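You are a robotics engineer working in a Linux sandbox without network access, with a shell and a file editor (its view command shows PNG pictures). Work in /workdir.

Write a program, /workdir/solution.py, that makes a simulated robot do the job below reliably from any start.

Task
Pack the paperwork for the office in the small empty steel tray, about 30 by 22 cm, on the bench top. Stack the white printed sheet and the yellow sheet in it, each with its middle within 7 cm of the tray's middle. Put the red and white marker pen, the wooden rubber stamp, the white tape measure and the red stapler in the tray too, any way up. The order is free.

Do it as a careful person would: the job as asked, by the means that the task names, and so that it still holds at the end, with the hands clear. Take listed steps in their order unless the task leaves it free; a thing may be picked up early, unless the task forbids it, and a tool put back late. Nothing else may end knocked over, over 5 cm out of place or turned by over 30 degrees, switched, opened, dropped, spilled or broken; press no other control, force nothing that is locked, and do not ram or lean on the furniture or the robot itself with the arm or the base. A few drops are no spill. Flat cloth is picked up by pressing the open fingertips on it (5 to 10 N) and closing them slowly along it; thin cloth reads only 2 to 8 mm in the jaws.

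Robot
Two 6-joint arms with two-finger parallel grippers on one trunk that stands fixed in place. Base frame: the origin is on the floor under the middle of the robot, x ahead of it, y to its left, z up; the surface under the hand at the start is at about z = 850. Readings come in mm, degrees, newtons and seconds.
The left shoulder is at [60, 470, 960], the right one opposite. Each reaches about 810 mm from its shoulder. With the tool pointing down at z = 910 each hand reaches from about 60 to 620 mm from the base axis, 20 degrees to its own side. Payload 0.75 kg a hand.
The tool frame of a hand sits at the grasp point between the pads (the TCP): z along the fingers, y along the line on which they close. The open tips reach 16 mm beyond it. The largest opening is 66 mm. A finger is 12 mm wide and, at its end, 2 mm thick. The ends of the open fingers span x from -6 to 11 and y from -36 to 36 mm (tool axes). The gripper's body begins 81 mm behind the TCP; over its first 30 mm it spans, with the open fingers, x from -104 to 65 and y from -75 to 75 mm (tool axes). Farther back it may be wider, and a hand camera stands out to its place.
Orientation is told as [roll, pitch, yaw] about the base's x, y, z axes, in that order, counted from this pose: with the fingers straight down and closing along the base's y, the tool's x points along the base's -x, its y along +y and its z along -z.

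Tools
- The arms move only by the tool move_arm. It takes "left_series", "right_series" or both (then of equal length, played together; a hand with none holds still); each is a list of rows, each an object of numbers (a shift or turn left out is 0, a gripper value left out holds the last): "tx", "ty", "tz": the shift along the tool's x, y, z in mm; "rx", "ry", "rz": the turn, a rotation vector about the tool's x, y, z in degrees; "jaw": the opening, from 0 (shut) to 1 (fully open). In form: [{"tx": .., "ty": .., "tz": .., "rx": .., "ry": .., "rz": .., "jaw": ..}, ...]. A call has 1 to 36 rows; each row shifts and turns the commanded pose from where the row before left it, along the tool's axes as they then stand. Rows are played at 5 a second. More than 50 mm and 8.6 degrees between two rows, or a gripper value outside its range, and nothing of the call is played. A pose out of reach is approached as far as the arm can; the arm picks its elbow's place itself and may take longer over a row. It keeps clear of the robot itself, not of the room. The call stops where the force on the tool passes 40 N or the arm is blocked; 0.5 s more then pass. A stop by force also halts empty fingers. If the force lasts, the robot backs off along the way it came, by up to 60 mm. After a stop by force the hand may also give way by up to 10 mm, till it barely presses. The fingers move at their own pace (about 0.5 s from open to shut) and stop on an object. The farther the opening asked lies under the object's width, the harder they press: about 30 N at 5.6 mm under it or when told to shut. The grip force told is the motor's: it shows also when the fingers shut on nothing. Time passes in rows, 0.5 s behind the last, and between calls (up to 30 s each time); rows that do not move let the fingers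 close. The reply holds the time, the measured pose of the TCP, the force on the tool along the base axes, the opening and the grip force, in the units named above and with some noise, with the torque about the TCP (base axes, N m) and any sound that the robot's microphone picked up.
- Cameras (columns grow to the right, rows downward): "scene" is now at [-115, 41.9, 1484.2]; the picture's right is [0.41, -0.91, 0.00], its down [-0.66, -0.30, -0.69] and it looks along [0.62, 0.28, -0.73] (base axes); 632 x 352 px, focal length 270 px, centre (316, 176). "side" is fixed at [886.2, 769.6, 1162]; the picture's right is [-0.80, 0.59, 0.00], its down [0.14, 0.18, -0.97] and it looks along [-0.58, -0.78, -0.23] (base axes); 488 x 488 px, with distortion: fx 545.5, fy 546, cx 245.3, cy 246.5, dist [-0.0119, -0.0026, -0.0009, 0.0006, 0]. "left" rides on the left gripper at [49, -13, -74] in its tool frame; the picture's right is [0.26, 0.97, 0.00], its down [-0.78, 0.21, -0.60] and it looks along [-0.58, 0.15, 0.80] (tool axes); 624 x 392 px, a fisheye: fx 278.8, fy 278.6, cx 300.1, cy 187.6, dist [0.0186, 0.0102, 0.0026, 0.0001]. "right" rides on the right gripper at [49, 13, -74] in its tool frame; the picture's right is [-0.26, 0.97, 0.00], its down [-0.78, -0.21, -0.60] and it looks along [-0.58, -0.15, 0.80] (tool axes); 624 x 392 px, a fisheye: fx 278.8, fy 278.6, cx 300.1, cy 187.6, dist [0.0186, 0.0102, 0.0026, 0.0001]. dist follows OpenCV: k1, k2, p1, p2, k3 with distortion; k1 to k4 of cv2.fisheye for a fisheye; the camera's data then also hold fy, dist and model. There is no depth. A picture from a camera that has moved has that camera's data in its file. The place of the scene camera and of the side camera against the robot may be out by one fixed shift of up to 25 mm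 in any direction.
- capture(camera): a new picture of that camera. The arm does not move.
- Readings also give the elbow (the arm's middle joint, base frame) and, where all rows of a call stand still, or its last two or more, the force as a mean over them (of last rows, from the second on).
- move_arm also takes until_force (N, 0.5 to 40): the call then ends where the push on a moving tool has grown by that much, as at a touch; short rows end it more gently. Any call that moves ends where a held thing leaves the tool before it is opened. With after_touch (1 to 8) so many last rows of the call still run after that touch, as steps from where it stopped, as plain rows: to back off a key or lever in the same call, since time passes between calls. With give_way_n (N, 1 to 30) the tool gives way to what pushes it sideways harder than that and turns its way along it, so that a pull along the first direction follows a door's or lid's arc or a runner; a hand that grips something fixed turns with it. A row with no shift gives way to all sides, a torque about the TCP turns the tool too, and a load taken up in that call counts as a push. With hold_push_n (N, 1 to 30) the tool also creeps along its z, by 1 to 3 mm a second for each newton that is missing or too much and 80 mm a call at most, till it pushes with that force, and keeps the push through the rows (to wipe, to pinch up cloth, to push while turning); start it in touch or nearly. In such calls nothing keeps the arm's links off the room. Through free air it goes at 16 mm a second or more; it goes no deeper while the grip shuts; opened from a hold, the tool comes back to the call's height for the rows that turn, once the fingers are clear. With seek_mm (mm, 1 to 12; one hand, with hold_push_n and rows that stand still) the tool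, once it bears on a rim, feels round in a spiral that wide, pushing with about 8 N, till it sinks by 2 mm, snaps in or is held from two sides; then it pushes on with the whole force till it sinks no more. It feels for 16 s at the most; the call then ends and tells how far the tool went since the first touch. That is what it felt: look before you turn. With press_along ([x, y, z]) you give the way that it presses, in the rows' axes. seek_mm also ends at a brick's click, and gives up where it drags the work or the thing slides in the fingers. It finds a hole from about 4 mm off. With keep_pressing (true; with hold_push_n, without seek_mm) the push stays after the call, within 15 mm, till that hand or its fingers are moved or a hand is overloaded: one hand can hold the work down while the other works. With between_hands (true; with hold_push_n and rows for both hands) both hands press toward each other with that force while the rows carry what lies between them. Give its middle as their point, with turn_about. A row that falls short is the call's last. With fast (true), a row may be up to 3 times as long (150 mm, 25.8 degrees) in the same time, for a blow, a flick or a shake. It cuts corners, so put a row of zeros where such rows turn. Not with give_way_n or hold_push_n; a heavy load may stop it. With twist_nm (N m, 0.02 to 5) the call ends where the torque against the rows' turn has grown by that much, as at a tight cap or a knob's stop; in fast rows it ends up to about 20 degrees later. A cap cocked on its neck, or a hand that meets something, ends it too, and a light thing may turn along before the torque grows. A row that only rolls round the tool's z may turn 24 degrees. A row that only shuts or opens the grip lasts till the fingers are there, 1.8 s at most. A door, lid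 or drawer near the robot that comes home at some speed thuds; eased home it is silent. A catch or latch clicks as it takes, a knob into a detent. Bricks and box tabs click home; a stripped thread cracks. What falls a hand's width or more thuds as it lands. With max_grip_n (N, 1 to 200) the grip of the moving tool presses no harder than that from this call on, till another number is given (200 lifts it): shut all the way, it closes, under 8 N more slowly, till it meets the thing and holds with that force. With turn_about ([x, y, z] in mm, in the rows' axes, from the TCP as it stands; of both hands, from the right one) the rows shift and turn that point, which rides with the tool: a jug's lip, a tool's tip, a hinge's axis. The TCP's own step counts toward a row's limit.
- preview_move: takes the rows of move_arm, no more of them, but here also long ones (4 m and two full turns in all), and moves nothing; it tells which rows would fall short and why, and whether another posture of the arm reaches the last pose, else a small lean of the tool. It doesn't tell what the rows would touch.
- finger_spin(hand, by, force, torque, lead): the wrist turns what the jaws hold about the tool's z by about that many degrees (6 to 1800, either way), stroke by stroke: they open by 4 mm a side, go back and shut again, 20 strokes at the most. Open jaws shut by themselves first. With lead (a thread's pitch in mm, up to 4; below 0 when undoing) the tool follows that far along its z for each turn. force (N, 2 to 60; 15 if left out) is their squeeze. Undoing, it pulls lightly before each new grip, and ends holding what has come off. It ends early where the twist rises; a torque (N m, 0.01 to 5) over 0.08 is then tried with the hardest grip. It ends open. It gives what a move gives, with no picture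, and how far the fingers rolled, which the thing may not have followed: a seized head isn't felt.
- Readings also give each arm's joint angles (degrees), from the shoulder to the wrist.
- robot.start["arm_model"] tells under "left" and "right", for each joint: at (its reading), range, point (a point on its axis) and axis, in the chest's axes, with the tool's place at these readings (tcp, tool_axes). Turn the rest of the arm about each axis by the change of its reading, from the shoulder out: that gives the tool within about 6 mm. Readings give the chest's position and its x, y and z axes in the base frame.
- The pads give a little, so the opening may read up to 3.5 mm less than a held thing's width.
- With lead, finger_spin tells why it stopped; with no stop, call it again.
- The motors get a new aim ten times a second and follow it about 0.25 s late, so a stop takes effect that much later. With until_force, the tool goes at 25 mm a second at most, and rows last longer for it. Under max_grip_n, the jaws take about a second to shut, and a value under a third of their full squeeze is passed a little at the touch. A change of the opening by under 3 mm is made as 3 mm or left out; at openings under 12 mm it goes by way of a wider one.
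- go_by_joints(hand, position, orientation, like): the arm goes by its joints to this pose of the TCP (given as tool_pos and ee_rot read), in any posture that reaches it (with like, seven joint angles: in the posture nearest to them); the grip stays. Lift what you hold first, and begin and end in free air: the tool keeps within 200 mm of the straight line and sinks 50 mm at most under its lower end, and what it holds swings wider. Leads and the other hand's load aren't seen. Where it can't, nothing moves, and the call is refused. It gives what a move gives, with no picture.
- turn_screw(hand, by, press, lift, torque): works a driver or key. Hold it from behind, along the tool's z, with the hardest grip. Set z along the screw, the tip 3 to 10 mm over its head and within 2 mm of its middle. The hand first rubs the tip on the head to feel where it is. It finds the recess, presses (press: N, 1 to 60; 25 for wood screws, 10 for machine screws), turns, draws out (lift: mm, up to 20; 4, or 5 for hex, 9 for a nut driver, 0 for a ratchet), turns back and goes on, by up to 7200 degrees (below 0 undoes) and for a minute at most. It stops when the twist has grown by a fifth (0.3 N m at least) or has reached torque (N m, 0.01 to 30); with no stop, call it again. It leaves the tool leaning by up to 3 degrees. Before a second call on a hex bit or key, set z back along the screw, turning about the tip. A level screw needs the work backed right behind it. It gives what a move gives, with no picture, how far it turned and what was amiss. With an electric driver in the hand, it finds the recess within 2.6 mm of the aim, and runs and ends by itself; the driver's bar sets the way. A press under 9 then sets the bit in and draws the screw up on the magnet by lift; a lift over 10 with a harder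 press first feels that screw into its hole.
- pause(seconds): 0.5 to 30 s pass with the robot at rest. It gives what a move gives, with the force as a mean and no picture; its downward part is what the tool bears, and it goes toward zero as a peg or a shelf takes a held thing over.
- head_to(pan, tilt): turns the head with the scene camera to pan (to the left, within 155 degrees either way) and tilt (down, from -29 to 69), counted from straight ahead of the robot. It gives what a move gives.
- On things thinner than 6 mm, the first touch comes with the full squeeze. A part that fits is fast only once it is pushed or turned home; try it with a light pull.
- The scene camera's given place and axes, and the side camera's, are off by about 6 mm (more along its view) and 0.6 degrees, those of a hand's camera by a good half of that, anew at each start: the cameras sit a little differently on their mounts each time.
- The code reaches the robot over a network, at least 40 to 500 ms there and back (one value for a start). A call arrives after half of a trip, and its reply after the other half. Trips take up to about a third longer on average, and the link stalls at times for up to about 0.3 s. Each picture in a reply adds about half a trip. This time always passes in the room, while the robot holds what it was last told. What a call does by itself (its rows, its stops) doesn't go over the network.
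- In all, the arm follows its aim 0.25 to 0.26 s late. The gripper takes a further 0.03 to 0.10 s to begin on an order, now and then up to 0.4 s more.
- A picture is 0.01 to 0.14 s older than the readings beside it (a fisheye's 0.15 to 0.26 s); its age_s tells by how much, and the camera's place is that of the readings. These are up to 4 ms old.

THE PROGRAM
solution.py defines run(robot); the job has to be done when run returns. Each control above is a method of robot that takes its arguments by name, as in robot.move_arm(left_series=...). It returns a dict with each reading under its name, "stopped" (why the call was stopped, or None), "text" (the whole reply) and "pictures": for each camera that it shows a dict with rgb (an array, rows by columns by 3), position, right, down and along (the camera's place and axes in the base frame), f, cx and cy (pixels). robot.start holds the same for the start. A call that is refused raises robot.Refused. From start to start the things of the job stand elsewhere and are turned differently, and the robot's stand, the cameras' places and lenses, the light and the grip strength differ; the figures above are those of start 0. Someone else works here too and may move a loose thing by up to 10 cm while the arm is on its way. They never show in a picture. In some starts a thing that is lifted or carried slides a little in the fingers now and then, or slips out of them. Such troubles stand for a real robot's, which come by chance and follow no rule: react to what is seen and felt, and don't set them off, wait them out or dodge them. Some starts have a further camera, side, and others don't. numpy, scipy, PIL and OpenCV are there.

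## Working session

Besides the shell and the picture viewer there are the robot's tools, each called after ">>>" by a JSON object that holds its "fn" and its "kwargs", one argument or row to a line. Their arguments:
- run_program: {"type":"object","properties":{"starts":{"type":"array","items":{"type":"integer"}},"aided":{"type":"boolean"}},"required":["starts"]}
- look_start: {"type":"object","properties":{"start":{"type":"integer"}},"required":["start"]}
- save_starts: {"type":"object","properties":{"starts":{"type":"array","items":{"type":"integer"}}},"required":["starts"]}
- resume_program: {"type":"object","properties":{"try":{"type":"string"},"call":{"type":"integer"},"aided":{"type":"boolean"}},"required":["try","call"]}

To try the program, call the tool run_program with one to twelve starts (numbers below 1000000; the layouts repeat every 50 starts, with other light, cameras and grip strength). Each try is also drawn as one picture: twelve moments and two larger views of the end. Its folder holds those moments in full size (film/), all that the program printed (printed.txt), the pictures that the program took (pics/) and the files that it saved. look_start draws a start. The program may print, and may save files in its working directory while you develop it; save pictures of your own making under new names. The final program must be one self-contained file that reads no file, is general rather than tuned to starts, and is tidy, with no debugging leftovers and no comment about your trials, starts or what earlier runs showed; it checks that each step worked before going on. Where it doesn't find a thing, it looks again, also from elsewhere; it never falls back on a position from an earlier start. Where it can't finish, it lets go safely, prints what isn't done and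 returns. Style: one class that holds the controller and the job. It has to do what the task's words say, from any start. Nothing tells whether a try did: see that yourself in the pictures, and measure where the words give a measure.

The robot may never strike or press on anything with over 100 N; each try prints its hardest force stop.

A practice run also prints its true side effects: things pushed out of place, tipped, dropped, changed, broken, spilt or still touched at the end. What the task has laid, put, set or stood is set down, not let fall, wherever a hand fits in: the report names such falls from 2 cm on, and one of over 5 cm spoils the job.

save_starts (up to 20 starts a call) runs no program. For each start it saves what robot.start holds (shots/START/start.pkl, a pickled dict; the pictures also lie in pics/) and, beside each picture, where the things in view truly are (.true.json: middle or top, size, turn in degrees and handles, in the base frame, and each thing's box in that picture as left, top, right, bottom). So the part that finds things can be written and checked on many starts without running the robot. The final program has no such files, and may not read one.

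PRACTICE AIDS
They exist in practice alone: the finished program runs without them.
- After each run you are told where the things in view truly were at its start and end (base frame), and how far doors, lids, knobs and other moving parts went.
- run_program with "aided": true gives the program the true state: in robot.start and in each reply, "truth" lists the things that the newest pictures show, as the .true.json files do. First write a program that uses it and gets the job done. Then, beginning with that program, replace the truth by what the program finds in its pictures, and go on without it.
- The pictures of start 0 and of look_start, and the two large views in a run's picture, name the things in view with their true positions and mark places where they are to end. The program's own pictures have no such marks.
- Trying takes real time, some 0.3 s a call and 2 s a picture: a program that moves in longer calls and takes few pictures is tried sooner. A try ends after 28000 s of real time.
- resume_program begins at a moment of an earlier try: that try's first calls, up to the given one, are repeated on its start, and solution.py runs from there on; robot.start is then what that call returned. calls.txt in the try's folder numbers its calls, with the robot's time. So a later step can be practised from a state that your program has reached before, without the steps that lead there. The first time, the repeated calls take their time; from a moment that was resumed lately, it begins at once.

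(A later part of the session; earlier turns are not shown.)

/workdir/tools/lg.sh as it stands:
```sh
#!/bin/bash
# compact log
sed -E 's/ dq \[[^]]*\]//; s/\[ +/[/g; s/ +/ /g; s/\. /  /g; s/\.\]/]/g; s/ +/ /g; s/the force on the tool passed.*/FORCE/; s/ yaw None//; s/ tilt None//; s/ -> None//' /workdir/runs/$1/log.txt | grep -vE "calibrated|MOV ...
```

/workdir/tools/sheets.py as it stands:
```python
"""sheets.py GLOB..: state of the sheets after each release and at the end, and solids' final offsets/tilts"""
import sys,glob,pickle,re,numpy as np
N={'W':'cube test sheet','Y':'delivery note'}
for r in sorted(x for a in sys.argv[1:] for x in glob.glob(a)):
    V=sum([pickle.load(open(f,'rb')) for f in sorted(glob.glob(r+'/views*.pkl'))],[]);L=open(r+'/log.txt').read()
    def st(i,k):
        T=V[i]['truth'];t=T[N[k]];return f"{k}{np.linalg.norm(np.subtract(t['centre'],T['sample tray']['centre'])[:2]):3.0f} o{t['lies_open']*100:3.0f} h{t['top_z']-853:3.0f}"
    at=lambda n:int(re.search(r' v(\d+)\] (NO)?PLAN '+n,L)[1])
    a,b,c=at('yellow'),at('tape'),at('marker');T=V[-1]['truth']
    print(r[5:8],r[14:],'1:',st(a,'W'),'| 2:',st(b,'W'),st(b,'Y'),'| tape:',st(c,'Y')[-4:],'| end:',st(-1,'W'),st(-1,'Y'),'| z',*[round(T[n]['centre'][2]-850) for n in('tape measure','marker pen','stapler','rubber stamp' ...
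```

>>> {"fn": "run_program", "kwargs": {
  "starts": [133,134,135,136,137,180],
  "aided": true
}}

```text
start 133: the program ran to its end; ended at 439 s after 200 calls; force stops 8, the hardest at 40 N; side effects: none; picture: runs/047_start133/film.png
truly, at the start (base frame, mm): cube test sheet middle [360.0, -90.0, 850.0], its own corners [[443.0, 8.0, 850.0], [295.0, 21.0, 850.0], [277.0, -188.0, 850.0], [425.0, -201.0, 850.0]], 100% lying open; sample tray middle [390.0, 150.0, 872.0], turned 0.0 degrees; delivery note middle [360.0, 390.0, 850.0], its own corners [[421.0, 503.0, 850.0], [274.0, 485.0, 850.0], [299.0, 277.0, 850.0], [446.0, 295.0, 850.0]], 100% lying open; marker pen middle [465.0, -276.0, 859.0], turned 82.0 degrees; rubber stamp middle [314.0, -353.0, 889.0], turned 17.0 degrees; stapler middle [586.0, -78.0, 866.0], turned 170.0 degrees; tape measure middle [543.0, 329.0, 883.0], turned -64.0 degrees; stapler arm middle [585.0, -78.0, 891.0], turned to -0.0 degrees (shut 0.0, open 9.0); rebound hammer plunger middle [650.0, 267.0, 875.0], slid to -0.0 (shut 0.0, open 60.0); mould oil pot middle [680.0, 130.0, 872.0], turned -90.0 degrees
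truly, at the end (base frame, mm): cube test sheet middle [390.0, 161.0, 856.0], its own corners [[493.0, 94.0, 854.0], [484.0, 242.0, 854.0], [286.0, 228.0, 854.0], [295.0, 80.0, 854.0]], 96% lying open; sample tray middle [390.0, 150.0, 872.0], turned 0.0 degrees; delivery note middle [389.0, 154.0, 860.0], its own corners [[486.0, 82.0, 854.0], [482.0, 230.0, 855.0], [291.0, 225.0, 864.0], [296.0, 78.0, 854.0]], 93% lying open; marker pen middle [289.0, 137.0, 863.0], turned 99.0 degrees; rubber stamp middle [485.0, 91.0, 893.0], turned 55.0 degrees; stapler middle [377.0, 169.0, 878.0], turned -120.0 degrees; tape measure middle [460.0, 175.0, 888.0], turned -91.0 degrees; probe thermometer middle [290.0, -670.0, 860.0], turned -90.0 degrees; mould of fresh concrete middle [590.0, -550.0, 906.0], turned -90.0 degrees; cover meter middle [400.0, -731.0, 893.0], turned -90.0 degrees; mould of fresh concrete middle [590.0, -720.0, 906.0], turned -90.0 degrees; duster middle [365.0, 815.0, 863.0], its own corners [[427.0, 887.0, 852.0], [437.0, 812.0, 856.0], [282.0, 773.0, 851.0], [316.0, 868.0, 851.0]], 36% lying open; rebound hammer middle [650.0, 420.0, 877.0], turned -90.0 degrees; stapler arm middle [372.0, 168.0, 902.0], turned to -0.0 degrees (shut 0.0, open 9.0); bench scale tare button middle [694.0, -410.0, 914.0], slid to -0.0 (shut 0.0, open 2.0); concrete cube middle [350.0, -900.0, 900.0], turned -90.0 degrees
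truly, parts that move: stapler arm turns from 0 (shut) to 9 (open) degrees: -0 at the start, -0 to -0 on the way, -0 at the end; rebound hammer plunger slides from 0 (shut) to 60 (open) mm: -0 at the start, -0 to -0 on the way, -0 at the end; ultrasonic pulse tester sliding probe slides from 0 (shut) to 46 (open) mm: 0 at the start, 0 to 0 on the way, 0 at the end; ultrasonic pulse tester pulse button slides from 0 (shut) to 4 (open) mm: -0 at the start, -0 to -0 on the way, -0 at the end; bench scale tare button slides from 0 (shut) to 2 (open) mm: -0 at the start, -0 to -0 on the way, -0 at the end; ultrasonic pulse tester power switch turns from 0 (shut) to 60 (open) degrees: 0 at the start, 0 to 0 on the way, 0 at the end; cube height gauge jaw slides from 0 (shut) to 80 (open) mm: 0.3 at the start, 0.3 to 0.3 on the way, 0.3 at the end; tag printer lid turns from 0 (shut) to 85 (open) degrees: -0 at the start, -0 to -0 on the way, -0 at the end
Everything is in the tray.

start 134: the program ran to its end; ended at 443 s after 203 calls; force stops 2, the hardest at 40 N; side effects: none; picture: runs/047_start134/film.png
truly, at the start (base frame, mm): cube test sheet middle [360.0, -90.0, 850.0], its own corners [[443.0, 8.0, 850.0], [295.0, 21.0, 850.0], [277.0, -188.0, 850.0], [425.0, -201.0, 850.0]], 100% lying open; sample tray middle [390.0, 150.0, 872.0], turned 0.0 degrees; delivery note middle [360.0, 390.0, 850.0], its own corners [[421.0, 503.0, 850.0], [274.0, 485.0, 850.0], [299.0, 277.0, 850.0], [446.0, 295.0, 850.0]], 100% lying open; marker pen middle [508.0, -297.0, 859.0], turned -114.0 degrees; rubber stamp middle [409.0, -329.0, 889.0], turned 32.0 degrees; stapler middle [531.0, -38.0, 866.0], turned 5.0 degrees; tape measure middle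 [696.0, 250.0, 883.0], turned -137.0 degrees; stapler arm middle [532.0, -38.0, 891.0], turned to -0.0 degrees (shut 0.0, open 9.0); rebound hammer plunger middle [650.0, 268.0, 875.0], slid to -0.0 (shut 0.0, open 60.0); mould oil pot middle [680.0, 130.0, 872.0], turned -90.0 degrees
truly, at the end (base frame, mm): cube test sheet middle [373.0, 154.0, 857.0], its own corners [[481.0, 93.0, 854.0], [462.0, 240.0, 854.0], [267.0, 216.0, 854.0], [283.0, 69.0, 854.0]], 96% lying open; sample tray middle [390.0, 150.0, 872.0], turned 0.0 degrees; delivery note middle [378.0, 149.0, 861.0], its own corners [[478.0, 86.0, 854.0], [465.0, 233.0, 855.0], [272.0, 199.0, 887.0], [303.0, 58.0, 856.0]], 91% lying open; marker pen middle [265.0, 126.0, 863.0], turned 100.0 degrees; rubber stamp middle [491.0, 91.0, 893.0], turned 72.0 degrees; stapler middle [360.0, 132.0, 876.0], turned 75.0 degrees; tape measure middle [458.0, 175.0, 888.0], turned 163.0 degrees; probe thermometer middle [290.0, -670.0, 860.0], turned -90.0 degrees; mould of fresh concrete middle [590.0, -550.0, 906.0], turned -90.0 degrees; cover meter middle [400.0, -731.0, 893.0], turned -90.0 degrees; rebound hammer middle [647.0, 420.0, 877.0], turned -92.0 degrees; mould of fresh concrete middle [590.0, -720.0, 906.0], turned -90.0 degrees; duster middle [365.0, 815.0, 863.0], its own corners [[426.0, 887.0, 852.0], [437.0, 812.0, 856.0], [282.0, 773.0, 851.0], [316.0, 868.0, 851.0]], 36% lying open; stapler arm middle [358.0, 132.0, 901.0], turned to -0.0 degrees (shut 0.0, open 9.0); rebound hammer plunger middle [642.0, 268.0, 875.0], slid to -0.0 (shut 0.0, open 60.0); concrete cube middle [350.0, -900.0, 900.0], turned -90.0 degrees
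truly, parts that move: stapler arm turns from 0 (shut) to 9 (open) degrees: -0 at the start, -0 to -0 on the way, -0 at the end; rebound hammer plunger slides from 0 (shut) to 60 (open) mm: -0 at the start, -0 to -0 on the way, -0 at the end; bench scale tare button slides from 0 (shut) to 2 (open) mm: -0 at the start, -0 to -0 on the way, -0 at the end; ultrasonic pulse tester sliding probe slides from 0 (shut) to 46 (open) mm: 0 at the start, 0 to 0 on the way, 0 at the end; ultrasonic pulse tester power switch turns from 0 (shut) to 60 (open) degrees: 0 at the start, 0 to 0 on the way, 0 at the end; ultrasonic pulse tester pulse button slides from 0 (shut) to 4 (open) mm: -0 at the start, -0 to -0 on the way, -0 at the end; cube height gauge jaw slides from 0 (shut) to 80 (open) mm: 0.3 at the start, 0.3 to 0.3 on the way, 0.3 at the end; tag printer lid turns from 0 (shut) to 85 (open) degrees: -0 at the start, -0 to -0 on the way, -0 at the end
Everything is in the tray.

start 135: the program ran to its end; ended at 390 s after 196 calls; force stops 0; side effects: none; picture: runs/047_start135/film.png
truly, at the start (base frame, mm): cube test sheet middle [360.0, -90.0, 850.0], its own corners [[443.0, 8.0, 850.0], [295.0, 21.0, 850.0], [277.0, -188.0, 850.0], [425.0, -201.0, 850.0]], 100% lying open; sample tray middle [390.0, 150.0, 872.0], turned 0.0 degrees; delivery note middle [360.0, 390.0, 850.0], its own corners [[421.0, 503.0, 850.0], [274.0, 485.0, 850.0], [299.0, 277.0, 850.0], [446.0, 295.0, 850.0]], 100% lying open; marker pen middle [492.0, -113.0, 859.0], turned -84.0 degrees; rubber stamp middle [281.0, -336.0, 889.0], turned 101.0 degrees; stapler middle [603.0, -75.0, 866.0], turned -157.0 degrees; tape measure middle [608.0, 230.0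, 883.0], turned 102.0 degrees; rebound hammer plunger middle [650.0, 267.0, 875.0], slid to -0.0 (shut 0.0, open 60.0); stapler arm middle [602.0, -76.0, 891.0], turned to -0.0 degrees (shut 0.0, open 9.0); mould oil pot middle [680.0, 130.0, 872.0], turned -90.0 degrees; rebound hammer middle [650.0, 420.0, 877.0], turned -90.0 degrees
truly, at the end (base frame, mm): cube test sheet middle [397.0, 156.0, 856.0], its own corners [[318.0, 241.0, 854.0], [291.0, 96.0, 854.0], [491.0, 78.0, 854.0], [491.0, 226.0, 854.0]], 91% lying open; sample tray middle [390.0, 150.0, 872.0], turned 0.0 degrees; delivery note middle [397.0, 152.0, 861.0], its own corners [[502.0, 102.0, 854.0], [461.0, 245.0, 854.0], [298.0, 205.0, 869.0], [325.0, 60.0, 856.0]], 86% lying open; marker pen middle [286.0, 135.0, 863.0], turned -75.0 degrees; rubber stamp middle [488.0, 95.0, 893.0], turned 74.0 degrees; stapler middle [370.0, 149.0, 878.0], turned -103.0 degrees; tape measure middle [459.0, 179.0, 888.0], turned 90.0 degrees; probe thermometer middle [290.0, -670.0, 860.0], turned -90.0 degrees; cover meter middle [400.0, -731.0, 893.0], turned -90.0 degrees; mould of fresh concrete middle [590.0, -550.0, 906.0], turned -90.0 degrees; mould of fresh concrete middle [590.0, -720.0, 906.0], turned -90.0 degrees; rebound hammer middle [650.0, 420.0, 877.0], turned -90.0 degrees; duster middle [365.0, 815.0, 863.0], its own corners [[427.0, 887.0, 852.0], [437.0, 812.0, 856.0], [282.0, 773.0, 851.0], [316.0, 868.0, 851.0]], 36% lying open; stapler arm middle [356.0, 151.0, 899.0], turned to -0.0 degrees (shut 0.0, open 9.0); bench scale tare button middle [694.0, -410.0, 914.0], slid to -0.0 (shut 0.0, open 2.0); concrete cube middle [350.0, -900.0, 900.0], turned -90.0 degrees
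truly, parts that move: rebound hammer plunger slides from 0 (shut) to 60 (open) mm: -0 at the start, -0 to -0 on the way, -0 at the end; stapler arm turns from 0 (shut) to 9 (open) degrees: -0 at the start, -0 to -0 on the way, -0 at the end; bench scale tare button slides from 0 (shut) to 2 (open) mm: -0 at the start, -0 to -0 on the way, -0 at the end; ultrasonic pulse tester sliding probe slides from 0 (shut) to 46 (open) mm: 0 at the start, 0 to 0 on the way, 0 at the end; ultrasonic pulse tester power switch turns from 0 (shut) to 60 (open) degrees: 0 at the start, 0 to 0 on the way, 0 at the end; ultrasonic pulse tester pulse button slides from 0 (shut) to 4 (open) mm: -0 at the start, -0 to -0 on the way, -0 at the end; cube height gauge jaw slides from 0 (shut) to 80 (open) mm: 0.3 at the start, 0.3 to 0.3 on the way, 0.3 at the end; tag printer lid turns from 0 (shut) to 85 (open) degrees: -0 at the start, -0 to -0 on the way, -0 at the end
Everything is in the tray.

start 136: the program ran to its end; ended at 418 s after 201 calls; force stops 5, the hardest at 40 N; side effects: none; picture: runs/047_start136/film.png
truly, at the start (base frame, mm): cube test sheet middle [360.0, -40.0, 850.0], its own corners [[443.0, 58.0, 850.0], [295.0, 71.0, 850.0], [277.0, -138.0, 850.0], [425.0, -151.0, 850.0]], 100% lying open; sample tray middle [390.0, 200.0, 872.0], turned 0.0 degrees; delivery note middle [360.0, 440.0, 850.0], its own corners [[421.0, 553.0, 850.0], [274.0, 535.0, 850.0], [299.0, 327.0, 850.0], [446.0, 345.0, 850.0]], 100% lying open; marker pen middle [440.0, -238.0, 859.0], turned 179.0 degrees; rubber stamp middle [316.0, -296.0, 889.0], turned 101.0 degrees; stapler middle [602.0, 34.0, 866.0], turned 74.0 degrees; tape measure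 middle [709.0, 263.0, 883.0], turned -7.0 degrees; stapler arm middle [602.0, 35.0, 891.0], turned to -0.0 degrees (shut 0.0, open 9.0); rebound hammer plunger middle [650.0, 317.0, 875.0], slid to -0.0 (shut 0.0, open 60.0); mould oil pot middle [680.0, 180.0, 872.0], turned -90.0 degrees
truly, at the end (base frame, mm): cube test sheet middle [389.0, 205.0, 856.0], its own corners [[299.0, 289.0, 854.0], [285.0, 141.0, 854.0], [473.0, 118.0, 854.0], [496.0, 265.0, 854.0]], 95% lying open; sample tray middle [390.0, 200.0, 872.0], turned 0.0 degrees; delivery note middle [391.0, 201.0, 859.0], its own corners [[502.0, 153.0, 854.0], [466.0, 296.0, 854.0], [278.0, 245.0, 855.0], [320.0, 103.0, 857.0]], 93% lying open; marker pen middle [302.0, 166.0, 863.0], turned 94.0 degrees; rubber stamp middle [491.0, 154.0, 893.0], turned 70.0 degrees; stapler middle [375.0, 212.0, 875.0], turned 55.0 degrees; tape measure middle [462.0, 224.0, 888.0], turned -10.0 degrees; probe thermometer middle [290.0, -620.0, 860.0], turned -90.0 degrees; cover meter middle [400.0, -681.0, 893.0], turned -90.0 degrees; mould of fresh concrete middle [590.0, -500.0, 906.0], turned -90.0 degrees; stapler arm middle [374.0, 213.0, 900.0], turned to -0.0 degrees (shut 0.0, open 9.0); mould of fresh concrete middle [590.0, -670.0, 906.0], turned -90.0 degrees; rebound hammer middle [650.0, 470.0, 877.0], turned -90.0 degrees; concrete cube middle [350.0, -850.0, 900.0], turned -90.0 degrees; rebound hammer plunger middle [650.0, 317.0, 875.0], slid to -0.0 (shut 0.0, open 60.0); duster middle [365.0, 865.0, 863.0], its own corners [[427.0, 937.0, 852.0], [438.0, 862.0, 856.0], [282.0, 823.0, 851.0], [316.0, 918.0, 851.0]], 36% lying open
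truly, parts that move: stapler arm turns from 0 (shut) to 9 (open) degrees: -0 at the start, -0 to -0 on the way, -0 at the end; rebound hammer plunger slides from 0 (shut) to 60 (open) mm: -0 at the start, -0 to -0 on the way, -0 at the end; bench scale tare button slides from 0 (shut) to 2 (open) mm: -0 at the start, -0 to -0 on the way, -0 at the end; ultrasonic pulse tester sliding probe slides from 0 (shut) to 46 (open) mm: 0 at the start, 0 to 0 on the way, 0 at the end; ultrasonic pulse tester power switch turns from 0 (shut) to 60 (open) degrees: 0 at the start, 0 to 0 on the way, 0 at the end; ultrasonic pulse tester pulse button slides from 0 (shut) to 4 (open) mm: -0 at the start, -0 to -0 on the way, -0 at the end; cube height gauge jaw slides from 0 (shut) to 80 (open) mm: 0.3 at the start, 0.3 to 0.3 on the way, 0.3 at the end; tag printer print button slides from 0 (shut) to 4 (open) mm: -0 at the start, -0 to -0 on the way, -0 at the end
Everything is in the tray.

start 137: the program ran to its end; ended at 366 s after 187 calls; force stops 0; side effects: none; picture: runs/047_start137/film.png
truly, at the start (base frame, mm): cube test sheet middle [360.0, -140.0, 850.0], its own corners [[443.0, -42.0, 850.0], [295.0, -29.0, 850.0], [277.0, -238.0, 850.0], [425.0, -251.0, 850.0]], 100% lying open; sample tray middle [390.0, 100.0, 872.0], turned 0.0 degrees; delivery note middle [360.0, 340.0, 850.0], its own corners [[421.0, 453.0, 850.0], [274.0, 435.0, 850.0], [299.0, 227.0, 850.0], [446.0, 245.0, 850.0]], 100% lying open; marker pen middle [435.0, -413.0, 859.0], turned -142.0 degrees; rubber stamp middle [332.0, -313.0, 889.0], turned -8.0 degrees; stapler middle [589.0, -322.0, 866.0], turned 117.0 degrees; tape measure middle [559.0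, 264.0, 883.0], turned 162.0 degrees; stapler arm middle [588.0, -321.0, 891.0], turned to -0.0 degrees (shut 0.0, open 9.0); rebound hammer plunger middle [650.0, 217.0, 875.0], slid to -0.0 (shut 0.0, open 60.0); mould oil pot middle [680.0, 80.0, 872.0], turned -90.0 degrees; bench scale tare button middle [694.0, -460.0, 914.0], slid to -0.0 (shut 0.0, open 2.0); rebound hammer middle [650.0, 370.0, 877.0], turned -90.0 degrees
truly, at the end (base frame, mm): cube test sheet middle [371.0, 94.0, 856.0], its own corners [[467.0, 19.0, 854.0], [467.0, 167.0, 854.0], [278.0, 171.0, 856.0], [272.0, 23.0, 854.0]], 94% lying open; sample tray middle [390.0, 100.0, 872.0], turned 0.0 degrees; delivery note middle [387.0, 104.0, 863.0], its own corners [[487.0, 40.0, 854.0], [473.0, 184.0, 854.0], [293.0, 174.0, 878.0], [293.0, 28.0, 854.0]], 91% lying open; marker pen middle [275.0, 120.0, 862.0], turned -81.0 degrees; rubber stamp middle [293.0, 27.0, 893.0], turned -24.0 degrees; stapler middle [419.0, 59.0, 872.0], turned -165.0 degrees; tape measure middle [460.0, 143.0, 888.0], turned 152.0 degrees; probe thermometer middle [290.0, -720.0, 860.0], turned -90.0 degrees; mould of fresh concrete middle [590.0, -600.0, 906.0], turned -90.0 degrees; duster middle [365.0, 765.0, 863.0], its own corners [[427.0, 837.0, 852.0], [437.0, 762.0, 856.0], [282.0, 723.0, 851.0], [316.0, 818.0, 851.0]], 36% lying open; cover meter middle [400.0, -781.0, 893.0], turned -90.0 degrees; bench scale tare button middle [694.0, -460.0, 914.0], slid to -0.0 (shut 0.0, open 2.0); rebound hammer middle [650.0, 370.0, 877.0], turned -90.0 degrees; mould of fresh concrete middle [590.0, -770.0, 906.0], turned -90.0 degrees
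truly, parts that move: stapler arm turns from 0 (shut) to 9 (open) degrees: -0 at the start, -0 to -0 on the way, -0 at the end; rebound hammer plunger slides from 0 (shut) to 60 (open) mm: -0 at the start, -0 to -0 on the way, -0 at the end; bench scale tare button slides from 0 (shut) to 2 (open) mm: -0 at the start, -0 to -0 on the way, -0 at the end; ultrasonic pulse tester sliding probe slides from 0 (shut) to 46 (open) mm: 0 at the start, 0 to 0 on the way, 0 at the end; reference stone chest basalt drawer slides from 0 (shut) to 270 (open) mm: 0 at the start, 0 to 0 on the way, 0 at the end; ultrasonic pulse tester power switch turns from 0 (shut) to 60 (open) degrees: 0 at the start, 0 to 0 on the way, 0 at the end; ultrasonic pulse tester pulse button slides from 0 (shut) to 4 (open) mm: -0 at the start, -0 to -0 on the way, -0 at the end; tag printer lid turns from 0 (shut) to 85 (open) degrees: -0 at the start, -0 to -0 on the way, -0 at the end
Everything is in the tray.

start 180: the program ran to its end; ended at 588 s after 260 calls; force stops 3, the hardest at 40 N; side effects: tape measure was dropped, not set down; tape measure was let fall 7 cm into its place; picture: runs/047_start180/film.png
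truly, at the start (base frame, mm): cube test sheet middle [410.0, -90.0, 850.0], its own corners [[493.0, 8.0, 850.0], [345.0, 21.0, 850.0], [327.0, -188.0, 850.0], [475.0, -201.0, 850.0]], 100% lying open; sample tray middle [440.0, 150.0, 872.0], turned 0.0 degrees; delivery note middle [410.0, 390.0, 850.0], its own corners [[471.0, 503.0, 850.0], [324.0, 485.0, 850.0], [349.0, 277.0, 850.0], [496.0, 295.0, 850.0]], 100% lying open; marker pen middle [616.0, -259.0, 859.0], turned -95.0 degrees; rubber stamp middle [336.0, -343.0, 889.0], turned -113.0 degrees; stapler middle [659.0, -45.0, 866.0], turned 168.0 degrees; tape measure middle [753.0, 235.0, 883.0], turned -139.0 degrees; rebound hammer plunger middle [700.0, 268.0, 875.0], slid to -0.0 (shut 0.0, open 60.0); mould oil pot middle [730.0, 130.0, 872.0], turned -90.0 degrees; rebound hammer middle [700.0, 420.0, 877.0], turned -90.0 degrees; stapler arm middle [658.0, -45.0, 891.0], turned to -0.0 degrees (shut 0.0, open 9.0)
truly, at the end (base frame, mm): cube test sheet middle [443.0, 132.0, 858.0], its own corners [[551.0, 71.0, 872.0], [536.0, 217.0, 854.0], [332.0, 193.0, 854.0], [352.0, 46.0, 854.0]], 99% lying open; sample tray middle [440.0, 150.0, 872.0], turned 0.0 degrees; delivery note middle [440.0, 148.0, 859.0], its own corners [[541.0, 81.0, 878.0], [538.0, 226.0, 854.0], [333.0, 213.0, 854.0], [348.0, 66.0, 855.0]], 97% lying open; marker pen middle [340.0, 136.0, 862.0], turned -89.0 degrees; rubber stamp middle [397.0, 97.0, 894.0], turned -79.0 degrees; stapler middle [495.0, 169.0, 874.0], turned -145.0 degrees; tape measure middle [761.0, 307.0, 866.0], turned 75.0 degrees; probe thermometer middle [340.0, -670.0, 860.0], turned -90.0 degrees; cover meter middle [450.0, -731.0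, 893.0], turned -90.0 degrees; mould of fresh concrete middle [640.0, -550.0, 906.0], turned -90.0 degrees; duster middle [415.0, 815.0, 863.0], its own corners [[476.0, 887.0, 852.0], [487.0, 812.0, 856.0], [332.0, 773.0, 851.0], [366.0, 868.0, 851.0]], 36% lying open; mould of fresh concrete middle [640.0, -720.0, 906.0], turned -90.0 degrees; stapler arm middle [495.0, 169.0, 899.0], turned to -0.0 degrees (shut 0.0, open 9.0); rebound hammer middle [701.0, 420.0, 877.0], turned -91.0 degrees; bench scale tare button middle [744.0, -410.0, 914.0], slid to -0.0 (shut 0.0, open 2.0); concrete cube middle [400.0, -900.0, 900.0], turned -90.0 degrees
truly, parts that move: rebound hammer plunger slides from 0 (shut) to 60 (open) mm: -0 at the start, -0 to -0 on the way, -0 at the end; stapler arm turns from 0 (shut) to 9 (open) degrees: -0 at the start, -0 to -0 on the way, -0 at the end; bench scale tare button slides from 0 (shut) to 2 (open) mm: -0 at the start, -0 to -0 on the way, -0 at the end; ultrasonic pulse tester sliding probe slides from 0 (shut) to 46 (open) mm: 0 at the start, 0 to 0 on the way, 0 at the end; ultrasonic pulse tester power switch turns from 0 (shut) to 60 (open) degrees: 0 at the start, 0 to 0 on the way, 0 at the end; ultrasonic pulse tester pulse button slides from 0 (shut) to 4 (open) mm: -0 at the start, -0 to -0 on the way, -0 at the end; cube height gauge jaw slides from 0 (shut) to 80 (open) mm: 0.3 at the start, 0.3 to 0.3 on the way, 0.3 at the end; tag printer print button slides from 0 (shut) to 4 (open) mm: -0 at the start, -0 to -0 on the way, -0 at the end
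Not in the tray: tape measure
```

```bash
cd /workdir; python3 tools/sheets.py 'runs/047*' ; tools/lg.sh 047_start180 170 | grep -A16 "PLAN tape" | head -30; tools/lg.sh 038_start130 170 | grep -A14 "PLAN tape" | head -20; grep -l "left the tool" runs/0[34]*/log.txt | while read f; do echo $f $(grep -c "lifted False\|delivered False" $f); done | grep -v " 0$"
```

```text
047 133 1: W  8 o 87 h 40 | 2: W 12 o 92 h 31 Y  3 o 90 h 40 | tape: h 36 | end: W 11 o 96 h 21 Y  4 o 93 h 33 | z 38 13 28 43
047 134 1: W  4 o 85 h 42 | 2: W 11 o 92 h 29 Y  5 o 90 h 43 | tape: h 49 | end: W 17 o 96 h 12 Y 12 o 91 h 34 | z 38 13 26 43
047 135 1: W  8 o 89 h 48 | 2: W 13 o 90 h 37 Y  6 o 89 h 47 | tape: h 45 | end: W  9 o 91 h 22 Y  7 o 86 h 41 | z 38 13 28 43
047 136 1: W  1 o 89 h 30 | 2: W  4 o 91 h 23 Y  1 o 91 h 38 | tape: h 39 | end: W  5 o 95 h 22 Y  1 o 93 h 38 | z 38 13 25 43
047 137 1: W 13 o 91 h 21 | 2: W 20 o 91 h 20 Y  5 o 90 h 37 | tape: h 35 | end: W 20 o 94 h 29 Y  5 o 91 h 42 | z 38 12 22 43
047 180 1: W 17 o 92 h 22 | 2: W 19 o 93 h 22 Y  2 o 91 h 26 | tape: h 26 | end: W 18 o 99 h 19 Y  2 o 97 h 25 | z 16 12 24 44
[113 262s v38] PLAN tape measure left [-60 -16 -20] 13.24 True [511 174] 394 2s
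[117 272s v39] confirm tape measure True [756 231] yaw 224 att 0 score 0.49 | truth d [3 -4] z 883.0 yaw -139.0 tilt 1 shift [0 0] [-2 0]
[119 277s v39] down True left at [752 230.5 909.8] err [-0.8 -0.3 1.3] [-0.2 0.2 0.1] F [-24.7, 12.5, 3.8] w 65.9 0.1
[122 281s v40] held True left at [753.7 229.6 911.6] err [0.9 -1.2 3.1] [-0.2 -0.5 -0.1] F [-12.4, 6.8, 3.7] w 32.2 24.8
 !! call 123 move_arm {'stopped': 'stopped in row 6 (left hand): FORCE
 !! call 124 move_arm {'stopped': 'stopped in row 4 (left hand): FORCE
[126 289s v40] hauled left at [726.4 218.3 912.9] err [1.6 1.1 4.5] [-0 -0.6 -0.2] F [28.9, -15.4, -5.7] w 31.7 23.2
 !! call 127 move_arm {'stopped': 'stopped in row 10 (left hand): the held thing left the tool; the commanded pose is now the measured one'}
[127 293s v40] lifted False left at [709.8 247 1033 ] err [0 0 0] [0 0 0] F [-17.3, 9.4, -5.6] w 0.0 19.0
[127 293s v40] delivered False left at [709.8 247 1033 ] err [0 0 0] [0 0 0] F [-17.3, 9.4, -5.6] w 0.0 19.0
[136 314s v43] spot tape measure True [763 299] yaw 71 att 90 score 0.57 | truth d [2 -8] z 866.0 yaw 75.0 tilt 90
[136 314s v43] NOPLAN tape measure
[136 314s v43] PLAN marker right [35 0 0] 1.36 True [357 134] 364 2s
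[141 337s v44] confirm marker True [612 -266] yaw 265 att 0 score 0.75 | truth d [-4 -8] z 859.0 yaw -95.0 tilt 0 shift [-1.5 -1.5] [0 -2]
[143 342s v44] down True right at [611.9 -270.6 874.8] err [-0.1 0.8 6.9] [0.2 -0.8 0.3] F [-3.4, -1.1, 4.3] w 47.0 0.1
[146 345s v45] held True right at [613.2 -269.6 874.1] err [1.1 1.8 6.2] [0.5 -0.8 0 ] F [9.6, 2.1, 5.3] w 14.6 25.3
[147 348s v45] lifted True right at [613.3 -269.4 958.4] err [0 0 0] [0 0 0] F [-0.6, -0.7, -9.0] w 14.6 24.6
[151 359s v46] down True right at [355.9 130.6 880.4] err [-0.9 1.6 5.6] [0.4 -0 0 ] F [-6.3, -8.2, 6.6] w 14.6 24.8
[155 364s v47] check tray False [441 146] yaw 359 att 0 score 0.46 | truth d [1 -4] z 872.0 yaw 0.0 tilt 0 shift [0 -1.5] [22 -46]
[156 364s v48] confirm marker True [355 137] yaw 269 att 0 score 0.63 | truth d [-2 -2] z 864.0 yaw -91.0 tilt 9 shift [-1.5 3 ] [0 2]
[156 364s v48] PLAN stapler right [-60 0 10] 7.08 True [497 160] 401 2s
[160 377s v49] confirm stapler True [654 -48] yaw 168 att 0 score 0.74 | truth d [-4 -4] z 866.0 yaw 168.0 tilt 0 shift [-1.5 1.5] [-20 6]
[162 381s v49] down True right at [626.8 -43.7 894.2] err [-0.2 -0.5 1.6] [-0.1 -0.1 -0.1] F [4.2, 4.3, 3.9] w 63.0 0.1
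[165 384s v50] held True right at [626.5 -43.7 889.2] err [-0.5 -0.5 -3.3] [-0.2 0 -0.1] F [1.6, 3.2, 3.4] w 33.8 24.6
[166 388s v50] lifted True right at [619.6 -52.3 963 ] err [0 0 0] [0 0 0] F [0.8, 2.0, -11.5] w 33.6 25.2
 >> call 170 MOVED marker pen [357.0, 139.0, 864.0] -> [347.0, 138.0, 862.0] yaw -91.0 -> -89.0 tilt 48
[170 396s v51] down True right at [471.4 146.7 901.6] err [-1.6 0.5 2.1] [0.3 -0.1 0.3] F [-0.5, -2.3, 6.7] w 33.8 25.0
[174 402s v52] confirm stapler True [496 165] yaw 214 att 0 score 0.74 | truth d [1 -4] z 874.0 yaw -145.0 tilt 3 shift [-1.5 4.5] [-2 8]
--
[258 551s v85] NOPLAN tape measure
[109 231s v38] PLAN tape measure left [-60 -16 -20] 12.93 True [511 175] 410 3s
[113 241s v39] confirm tape measure True [754 231] yaw 222 att 0 score 0.48 | truth d [2 -4] z 883.0 yaw -139.0 tilt 1 shift [-1.5 0 ] [-4 -2]
[115 245s v39] down True left at [752.3 230.2 911.4] err [0.9 -0.6 2.9] [-0 -0.2 0.1] F [-21.1, 11.4, 3.1] w 66.1 0.0
[118 248s v40] held True left at [752.8 228.5 911.7] err [1.5 -2.4 3.3] [-0.1 -0.7 -0.2] F [-9.7, 5.6, 3.2] w 32.2 31.8
 !! call 119 move_arm {'stopped': 'stopped in row 6 (left hand): FORCE
 !! call 120 move_arm {'stopped': 'stopped in row 4 (left hand): FORCE
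[122 256s v40] hauled left at [726.5 215.4 912.5] err [3.2 -1.8 4 ] [0.1 -0.8 -0.7] F [27.6, -14.9, -5.9] w 31.6 29.2
[123 259s v40] lifted True left at [710.5 250.7 1037.9] err [0 0 0] [0 0 0] F [2.9, -1.4, -11.6] w 31.6 30.0
[127 269s v41] down True left at [510 171.8 917.2] err [0.8 -1 5.7] [-0.4 -0.7 -0.2] F [-17.2, 18.6, 4.3] w 31.6 29.9
 >> call 128 MOVED cube test sheet [440.0, 140.0, 856.0] -> [434.0, 134.0, 856.0]
 >> call 128 MOVED delivery note [443.0, 150.0, 861.0] -> [436.0, 146.0, 861.0]
[131 274s v42] confirm tape measure False [511 187] yaw 275 att 0 score 0.20 | truth d [-3 12] z 888.0 yaw -104.0 tilt 0 shift [0 12] [-4 26]
[137 287s v45] spot tape measure True [516 173] yaw 255 att 0 score 0.70 | truth d [2 -2] z 888.0 yaw -104.0 tilt 0
[137 287s v45] PLAN marker right [35 0 0] 1.36 True [357 135] 364 2s
 >> call 140 MOVED marker pen [616.0, -259.0, 859.0] -> [601.0, -287.0, 859.0] yaw -95.0 -> -96.0 tilt 0
runs/036_start85/log.txt 2
runs/038_start80/log.txt 3
runs/040_start100/log.txt 2
runs/045_start117/log.txt 2
runs/047_start180/log.txt 2
```

```bash
cd /workdir && cat tools/vw.py; python3 tools/vw.py 2 1.0 047_start180 36 39 40 42; for f in $(grep -l "PLAN tape measure left \[-60\|PLAN tape measure left \[-55" runs/0[2-4]*/log.txt); do echo $f; grep -A12 "PLAN tape" $f | grep -E "PLAN tape|held|lifted" | head -3 | sed -E 's/ +/ /g; s/dq \[[^]]*\]//' | cut -c1-150; done | tail -40
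```

```text
import sys; sys.path.insert(0,'/workdir/tools')
from lib import *
cols=int(sys.argv[1]);sc=float(sys.argv[2]);ims=[]
for a in sys.argv[3:]:
    if 'start' in a: V=pickle.load(open(f'/workdir/runs/{a}/data.pkl','rb')).get('views') or sum([pickle.load(open(f,'rb')) for f in sorted(__import__('glob').glob(f'/workdir/runs/{a}/views*.pkl'))],[]);r=a;continue
    lo,_,hi=a.partition('-')
    for i in range(int(lo),int(hi or lo)+1):
        im=V[i]['rgb'];f=sc*392/max(im.shape[0],392);im=cv2.resize(im,None,fx=f,fy=f,interpolation=cv2.INTER_AREA if f<1 else cv2.INTER_CUBIC);cv2.putText(im,f'{r[9:]}:{i}',(3,14),0,0.5,(0,255,0),1);ims.append(im)
mont(ims,cols)
runs/025_start30/log.txt
[105 242s v34] PLAN tape measure left [-60 -16 -20] 13.19 True [511. 175.] 410 3s
[115 268s v38] PLAN tape measure left [-60 -16 -20] 12.74 True [511. 175.] 410 2s
[124 296s v40] held True left at [753.6 229.8 908. ] err [ 1.8 -0.3 -0.5] [ 0.4 -0.1 -0.3]  F [-24.2, 14.1, 2.8] w 33.1 17.9
runs/027_start55/log.txt
[119 259s v41] PLAN tape measure left [-60 -8 -20] 10.74 True [512. 177.] 408 3s
[128 275s v43] held True left at [751. 210.6 917.8] err [ 2.7 -2.9 9.1] [-0.3 -1.1 -0.4]  F [-9.5, 5.4, 3.4] w 34.6 32.8
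[133 286s v43] lifted True left at [723.2 218. 980.8] err [0. 0. 0.] [0. 0. 0.]  F [2.9, -1.8, -11.8] w 32.2 31.5
runs/035_start80/log.txt
[105 263s v34] PLAN tape measure left [-60 -16 -20] 13.12 True [510. 176.] 411 3s
[114 283s v36] held True left at [753.7 230.7 907.7] err [ 0.8 1. -0.8] [ 0.8 -0.1 0.1]  F [-21.5, 12.0, 2.4] w 32.1 26.6
[123 303s v36] lifted True left at [685.8 227.6 988.2] err [0. 0. 0.] [0. 0. 0.]  F [21.8, -14.4, -6.9] w 31.6 24.9
runs/036_start80/log.txt
[103 251s v34] PLAN tape measure left [-60 -16 -20] 14.87 True [511. 176.] 393 3s
[112 273s v36] held True left at [752.1 231.7 909.8] err [0.8 1. 1.3] [ 0.5 -0.1 0.2]  F [10.8, -5.7, 5.2] w 33.2 28.4
[117 285s v36] lifted True left at [ 709.9 245.9 1021. ] err [0. 0. 0.] [0. 0. 0.]  F [6.6, -3.3, -10.5] w 31.8 24.2
runs/037_start130/log.txt
[105 225s v34] PLAN tape measure left [-60 -16 -20] 13.57 True [511. 175.] 409 3s
[114 244s v36] held True left at [752.7 227.8 907.1] err [ 1.3 -3. -1.4] [-0.2 -0.5 -0.5]  F [-12.6, 7.1, 3.6] w 31.9 32.0
[119 255s v36] lifted True left at [ 708.3 249. 1037.2] err [0. 0. 0.] [0. 0. 0.]  F [4.1, -2.3, -11.5] w 31.6 31.8
runs/038_start130/log.txt
[109 231s v38] PLAN tape measure left [-60 -16 -20] 12.93 True [511. 175.] 410 3s
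[118 248s v40] held True left at [752.8 228.5 911.7] err [ 1.5 -2.4 3.3] [-0.1 -0.7 -0.2]  F [-9.7, 5.6, 3.2] w 32.2 31.8
[123 259s v40] lifted True left at [ 710.5 250.7 1037.9] err [0. 0. 0.] [0. 0. 0.]  F [2.9, -1.4, -11.6] w 31.6 30.0
runs/038_start80/log.txt
[109 261s v38] PLAN tape measure left [-60 -16 -20] 13.07 True [510. 175.] 396 3s
[118 281s v40] held True left at [753.9 230.2 908.8] err [1. 0.6 0.3] [ 0.3 -0.3 0.5]  F [-24.9, 14.7, 3.2] w 32.3 26.3
 !! call 124 move_arm {'stopped': 'stopped in row 8 (left hand): the held thing left the tool; the commanded pose is now the measured one'}
runs/040_start105/log.txt
[109 231s v38] PLAN tape measure left [-60 -8 -20] 11.98 True [512. 177.] 406 4s
[118 249s v40] held True left at [750.5 215.9 912.6] err [3.2 0.9 4. ] [ 0.1 -0.7 -0.1]  F [-16.8, 8.7, 4.1] w 33.5 21.8
[123 260s v40] lifted True left at [ 720.4 231.5 1039.2] err [0. 0. 0.] [0. 0. 0.]  F [1.7, -0.5, -11.1] w 31.6 22.2
runs/047_start180/log.txt
[113 262s v38] PLAN tape measure left [-60 -16 -20] 13.24 True [511. 174.] 394 2s
[122 281s v40] held True left at [753.7 229.6 911.6] err [ 0.9 -1.2 3.1] [-0.2 -0.5 -0.1]  F [-12.4, 6.8, 3.7] w 32.2 24.8
 !! call 127 move_arm {'stopped': 'stopped in row 10 (left hand): the held thing left the tool; the commanded pose is now the measured one'}
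```

View /workdir/view/m.png

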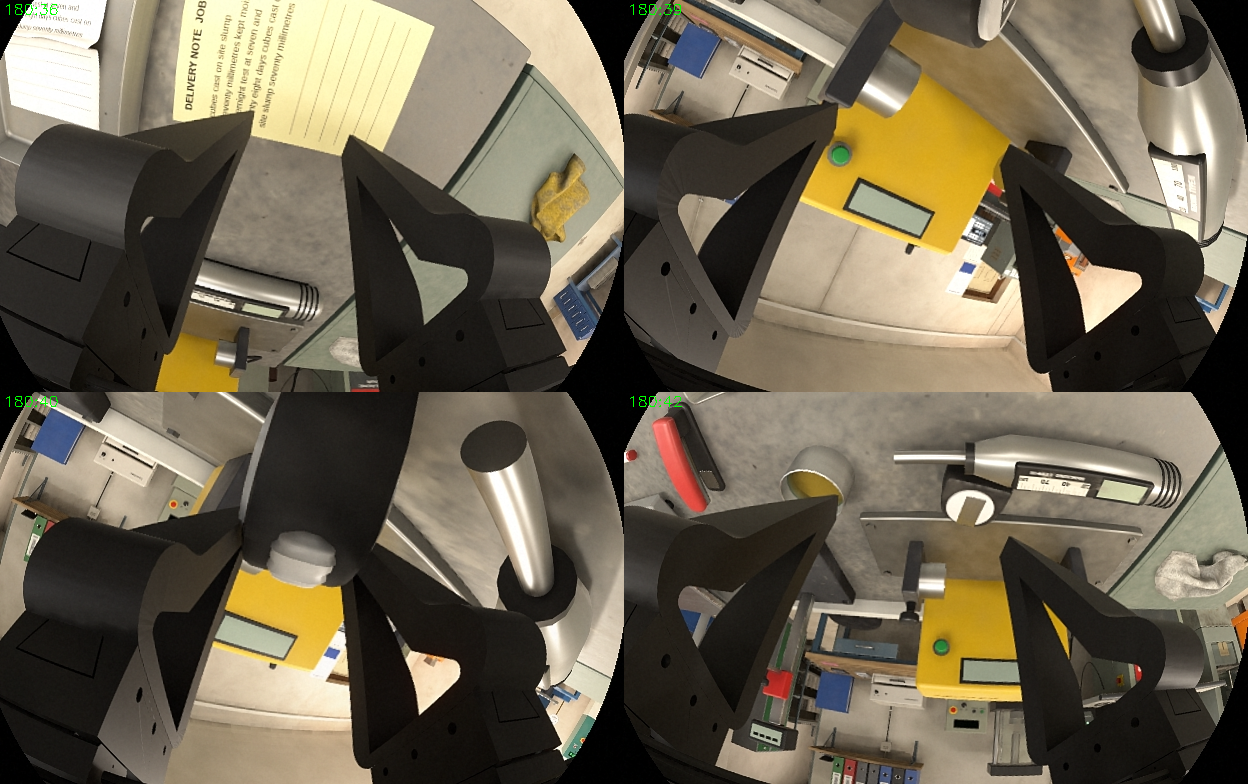

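```bash
cd /workdir && cat tools/dry2.py | head -30; cat tools/lib.py | head -40; cat tools/tapes.py; cat src/40_map.py
```

```text
"""dry.py RUN...: plans the whole job on the world that a run surveyed"""
import sys; sys.path.insert(0,'tools')
from off import *
cv2.setNumThreads(1)
for r in sys.argv[1:]:
    r=os.path.basename(r);d=pickle.load(open(f'runs/{r}/data.pkl','rb'));w=d['world']
    P=Packer.__new__(Packer);P.offsets=d['offsets'];P.things,P.front,P.ground=dict(d['history'][0][1]),w['front'],w['ground']
    o=r[9:];t0=time.time()
    for n in ITEMS:
        o+=f' |{n[:4]}'
        for leg in range(3):
            p=P.plan(n,[])
            if p is None: o+=' NONE';break
            t=P.things[n];P.things[n]=P.lay(t.kind,t.attitude,p.end_spot,p.end_yaw)
            pl,ax=P.forward(p.hand,p.route);o+=f" {p.hand[0].upper()} r{pl[0][2]-p.place[2]:.0f} g{P.clearance(p.field,pl,ax,p.balls).min():.0f}"
            if p.in_tray: break
    print(o,f'{time.time()-t0:.0f}s',flush=True)
import json,glob,pickle,cv2,numpy as np
from scipy.spatial.transform import Rotation as Rot
from scipy.optimize import least_squares
np.set_printoptions(precision=1,suppress=True,linewidth=160)
def load(s):
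    th={}
    for f in glob.glob(f'/workdir/shots/{s}/pics/*.true.json'):
        for t in json.load(open(f))['things']: th[t['name']]=t
    return pickle.load(open(f'/workdir/shots/{s}/start.pkl','rb')),th
def loadpic(path):
    p=json.load(open(path[:-4]+'.json')); p['rgb']=cv2.imread(path)[:,:,::-1].copy(); return p
class Cam:
    def __init__(s,p):
        s.rgb=p['rgb'];s.pos=np.array(p['position'],float)
        R=np.array([p['right'],p['down'],p['along']],float).T
        s.R=Rot.from_matrix(R).as_matrix()
        s.f=np.array([p['f'],p.get('fy',p['f'])]);s.c=np.array([p['cx'],p['cy']]);s.model=p.get('model');s.k=p.get('dist')
    def proj(s,P,R=None,pos=None):
        R=s.R if R is None else R; pos=s.pos if pos is None else pos
        q=(np.asarray(P,float)-pos)@R
        if s.model=='fisheye':
            r=np.hypot(q[...,0],q[...,1])+1e-9;t=np.arctan2(r,q[...,2]);k=s.k;t2=t*t
            d=t*(1+t2*(k[0]+t2*(k[1]+t2*(k[2]+t2*k[3]))))
            return q[...,:2]*(d/r)[...,None]*s.f+s.c
        return q[...,:2]/q[...,2:]*s.f+s.c
    def top(s,x0,x1,y0,y1,z=850,res=1.0):
        X,Y=np.meshgrid(np.arange(x1,x0,-res),np.arange(y1,y0,-res),indexing='ij')
        uv=s.proj(np.stack([X,Y,np.full_like(X,z)],-1)).astype(np.float32)
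        return cv2.remap(s.rgb,uv[...,0],uv[...,1],cv2.INTER_CUBIC)
def mont(ims,cols,path='/workdir/view/m.png',rgb=True):
    h=max(i.shape[0] for i in ims);w=max(i.shape[1] for i in ims)
    rows=(len(ims)+cols-1)//cols
    o=np.zeros((rows*h,cols*w,3),np.uint8)
    for k,i in enumerate(ims):
        if i.ndim==2: i=np.dstack([i]*3)
        o[k//cols*h:k//cols*h+i.shape[0],k%cols*w:k%cols*w+i.shape[1]]=i
    cv2.imwrite(path,o[:,:,::-1] if rgb else o)
def boxpts(t):
    c=np.array(t['centre']);sz=np.array(t['size'])/2
    R=Rot.from_euler('z',t['yaw'],degrees=True).as_matrix()
import sys,re,glob;sys.path.insert(0,'/workdir/tools')
from off import *
A=[]
P=Packer.__new__(Packer)
for r in sorted(x for a in sys.argv[1:] for x in glob.glob(a)):
    d=pickle.load(open(r+'/data.pkl','rb'));V=sum([pickle.load(open(f,'rb')) for f in sorted(glob.glob(r+'/views*.pkl'))[:2]],[]);L=open(r+'/log.txt').read()
    try:
        S=L[L.index('PLAN tape'):];h=re.search(r'v(\d+)\] held True.* w ([\d.]+) ([\d.]+)',S);i=int(h[1])
        pl=re.sub(' +',' ',re.findall(r'PLAN tape measure (\w+ \[[^]]*\] [\d.]+)',S[:h.start()])[-1]);o=[]
        for v in V[i:i+2]:
            p,ax=P.forward(v['camera'],v['joints']+d['offsets'][v['camera']][:6]);t=v['truth']['tape measure']
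            o.append((np.array(t['centre'])-p)@ax-PAD)
        A.append((np.hypot(o[0][0],o[0][2]),f"{r[5:8]} {r[14:]} {pl} w{h[2]} g{h[3]} held {o[0].round().astype(int)} over tray {o[1].round().astype(int)} w{V[i+1]['reply'][V[i+1]['camera']+'_width']}"))
    except Exception as e: print(r,e)
A.sort(reverse=True)
for a in A[:22]+A[22::8]: print(round(a[0]),re.sub(' +',' ',a[1]))
    # ------------------------------------------------------------------ obstacles

    def background_pixels(self, view):
        """The clear pixels of a view that show neither a thing of the job nor the gap in front of the bench."""
        clear = view.clear.copy()
        solids = [self.surface(thing, 20) for thing in self.things.values()]
        solids = [np.r_[points, points * (1, 1, 0) + (0, 0, BENCH)] for points in solids]
        solids += [np.array(list(product((x, x + 100), (y, y + 100), [BENCH])))
                   for x in self.front - np.array([110, 210, 310]) for y in range(-900, 900, 100)]
        for points in solids:
            if ((points - view.place) @ view.axes[:, 2]).min() > 0:
                cv2.fillConvexPoly(clear, cv2.convexHull(np.int32(self.project(view, points))), 0)
        return cv2.erode(clear, np.ones((5, 5)))

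    def disagreement(self, views, masks, height):
        """For each cell of the map, how unlike the views are in texture and brightness at this height."""
        points, sums = self.grid(height), np.zeros((6,) + MAP_SHAPE, np.float32)
        for view, mask in zip(views, masks):
            pixels, rays = self.project(view, points), np.float32(view.place) - points
            light = self.sample(view.light, pixels)
            band = cv2.GaussianBlur(light, (0, 0), 0.8) - cv2.GaussianBlur(light, (0, 0), 2.2)
            band /= np.sqrt(cv2.GaussianBlur(band * band, (0, 0), 2.5) + 2e-5)
            steepness = rays[..., 2] / np.sqrt(np.einsum("ijk,ijk->ij", rays, rays))
            weight = cv2.erode(self.sample(mask, pixels), np.ones((7, 7))) * np.clip(3 * steepness - 1.2, 0, 1)
            light = np.tanh(light / 0.6)
            sums += weight, weight ** 2, weight * band, (weight * band) ** 2, weight * light, weight * light ** 2
        pairs = sums[0] ** 2 - sums[1] + 2
        likeness = (sums[2] ** 2 - sums[3]) / pairs
        spread = np.sqrt((sums[5] * sums[0] - sums[4] ** 2 + 0.12) / pairs)
        return cv2.GaussianBlur(0.6 * spread - likeness, (0, 0), 1.5)[::2, ::2], sums[0, ::2, ::2] > 1.5

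    def map_ground(self, views):
        """The heights of everything else on the bench, by a plane sweep with semi-global smoothing."""
        masks = [self.background_pixels(view) for view in views]
        costs, seen = map(np.dstack, zip(*(self.disagreement(views, masks, BENCH + LAYER * k) for k in range(26))))
        costs[..., 0] -= np.where(seen[..., 0], 0.06, 0.3)
        totals = np.zeros_like(costs)
        for quarter in range(4):
            run = np.zeros_like(np.rot90(costs, quarter)[0])
            for cost, total in zip(np.rot90(costs, quarter), np.rot90(totals, quarter)):
                run = cost + np.minimum(np.minimum(run, ndimage.minimum_filter1d(run, 3) + 0.15), 1)
                run -= run.min(1, keepdims=True)
                total += run
        heights = ndimage.grey_opening(LAYER * totals.argmin(2), 3)
        heights = heights.repeat(2, 0).repeat(2, 1)[:MAP_SHAPE[0], :MAP_SHAPE[1]]
        heights[(heights <= 2 * LAYER) | (self.tray_margin(self.grid(BENCH)) > -20)] = 0
        for thing in self.things.values():
            heights[self.cells(self.surface(thing, 1.3))] = 0
        return heights

    @staticmethod
    def cells(points):
        return tuple(np.clip(np.int32((points[..., k] - MAP_ORIGIN[k]) / CELL + 0.5), 0, MAP_SHAPE[k] - 1)
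                     for k in (0, 1))

    def distances(self, without=None):
        """Distance to the nearest obstacle, in layers over the map; negative inside."""
        heights = self.ground.copy()
        for name, thing in self.things.items():
            if name != without and thing.kind != "sheet":
                points = self.surface(thing, 1.3)
                np.maximum.at(heights, self.cells(points), points[:, 2] - BENCH)
        field = np.full((LAYERS,) + MAP_SHAPE, 60, np.float32)
        for k in range(LAYERS):
            solid = np.uint8(heights > LAYER * max(k - 0.5, 0))
            outside, inside = (CELL * cv2.distanceTransform(mask, cv2.DIST_L2, 5).clip(0, 30)
                               for mask in (1 - solid, solid))
            field[k] = np.minimum(field[k], outside - np.minimum(inside, solid * (heights - LAYER * k)))
            for above in range(1, min(LAYERS - k, 12)):
                field[k + above] = np.minimum(field[k + above], np.hypot(outside, LAYER * above))
        return field

    @staticmethod
    def hand_balls(opening):
        """The hand as balls (x, y, z, radius) in the tool's axes."""
        edges = np.r_[np.linspace(FINGER[:4], FINGER[4:8], 10).reshape(-1, 3), FINGER[8:]] + (0, opening / 2, 0)
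        return np.r_[np.insert(np.r_[edges, edges * (1, -1, 1)], 3, 0, axis=1), BODY]

    def clearance(self, field, places, axes, balls):
        """For each tool pose, the least gap between the balls and an obstacle, or the hand's body and the bench."""
        points = np.float32(places)[:, None] + np.float32(balls[:, :3]) @ np.float32(np.swapaxes(axes, 1, 2))
        heights = points[..., 2] - BENCH
        gaps = field[(np.clip(np.int32(heights / LAYER + 0.5), 0, LAYERS - 1),) + self.cells(points)]
        gaps = gaps + np.maximum(heights - LAYER * LAYERS, 0)
        return (np.where(balls[:, 3] > 0, np.minimum(gaps, heights), gaps) - balls[:, 3]).min(1)
```

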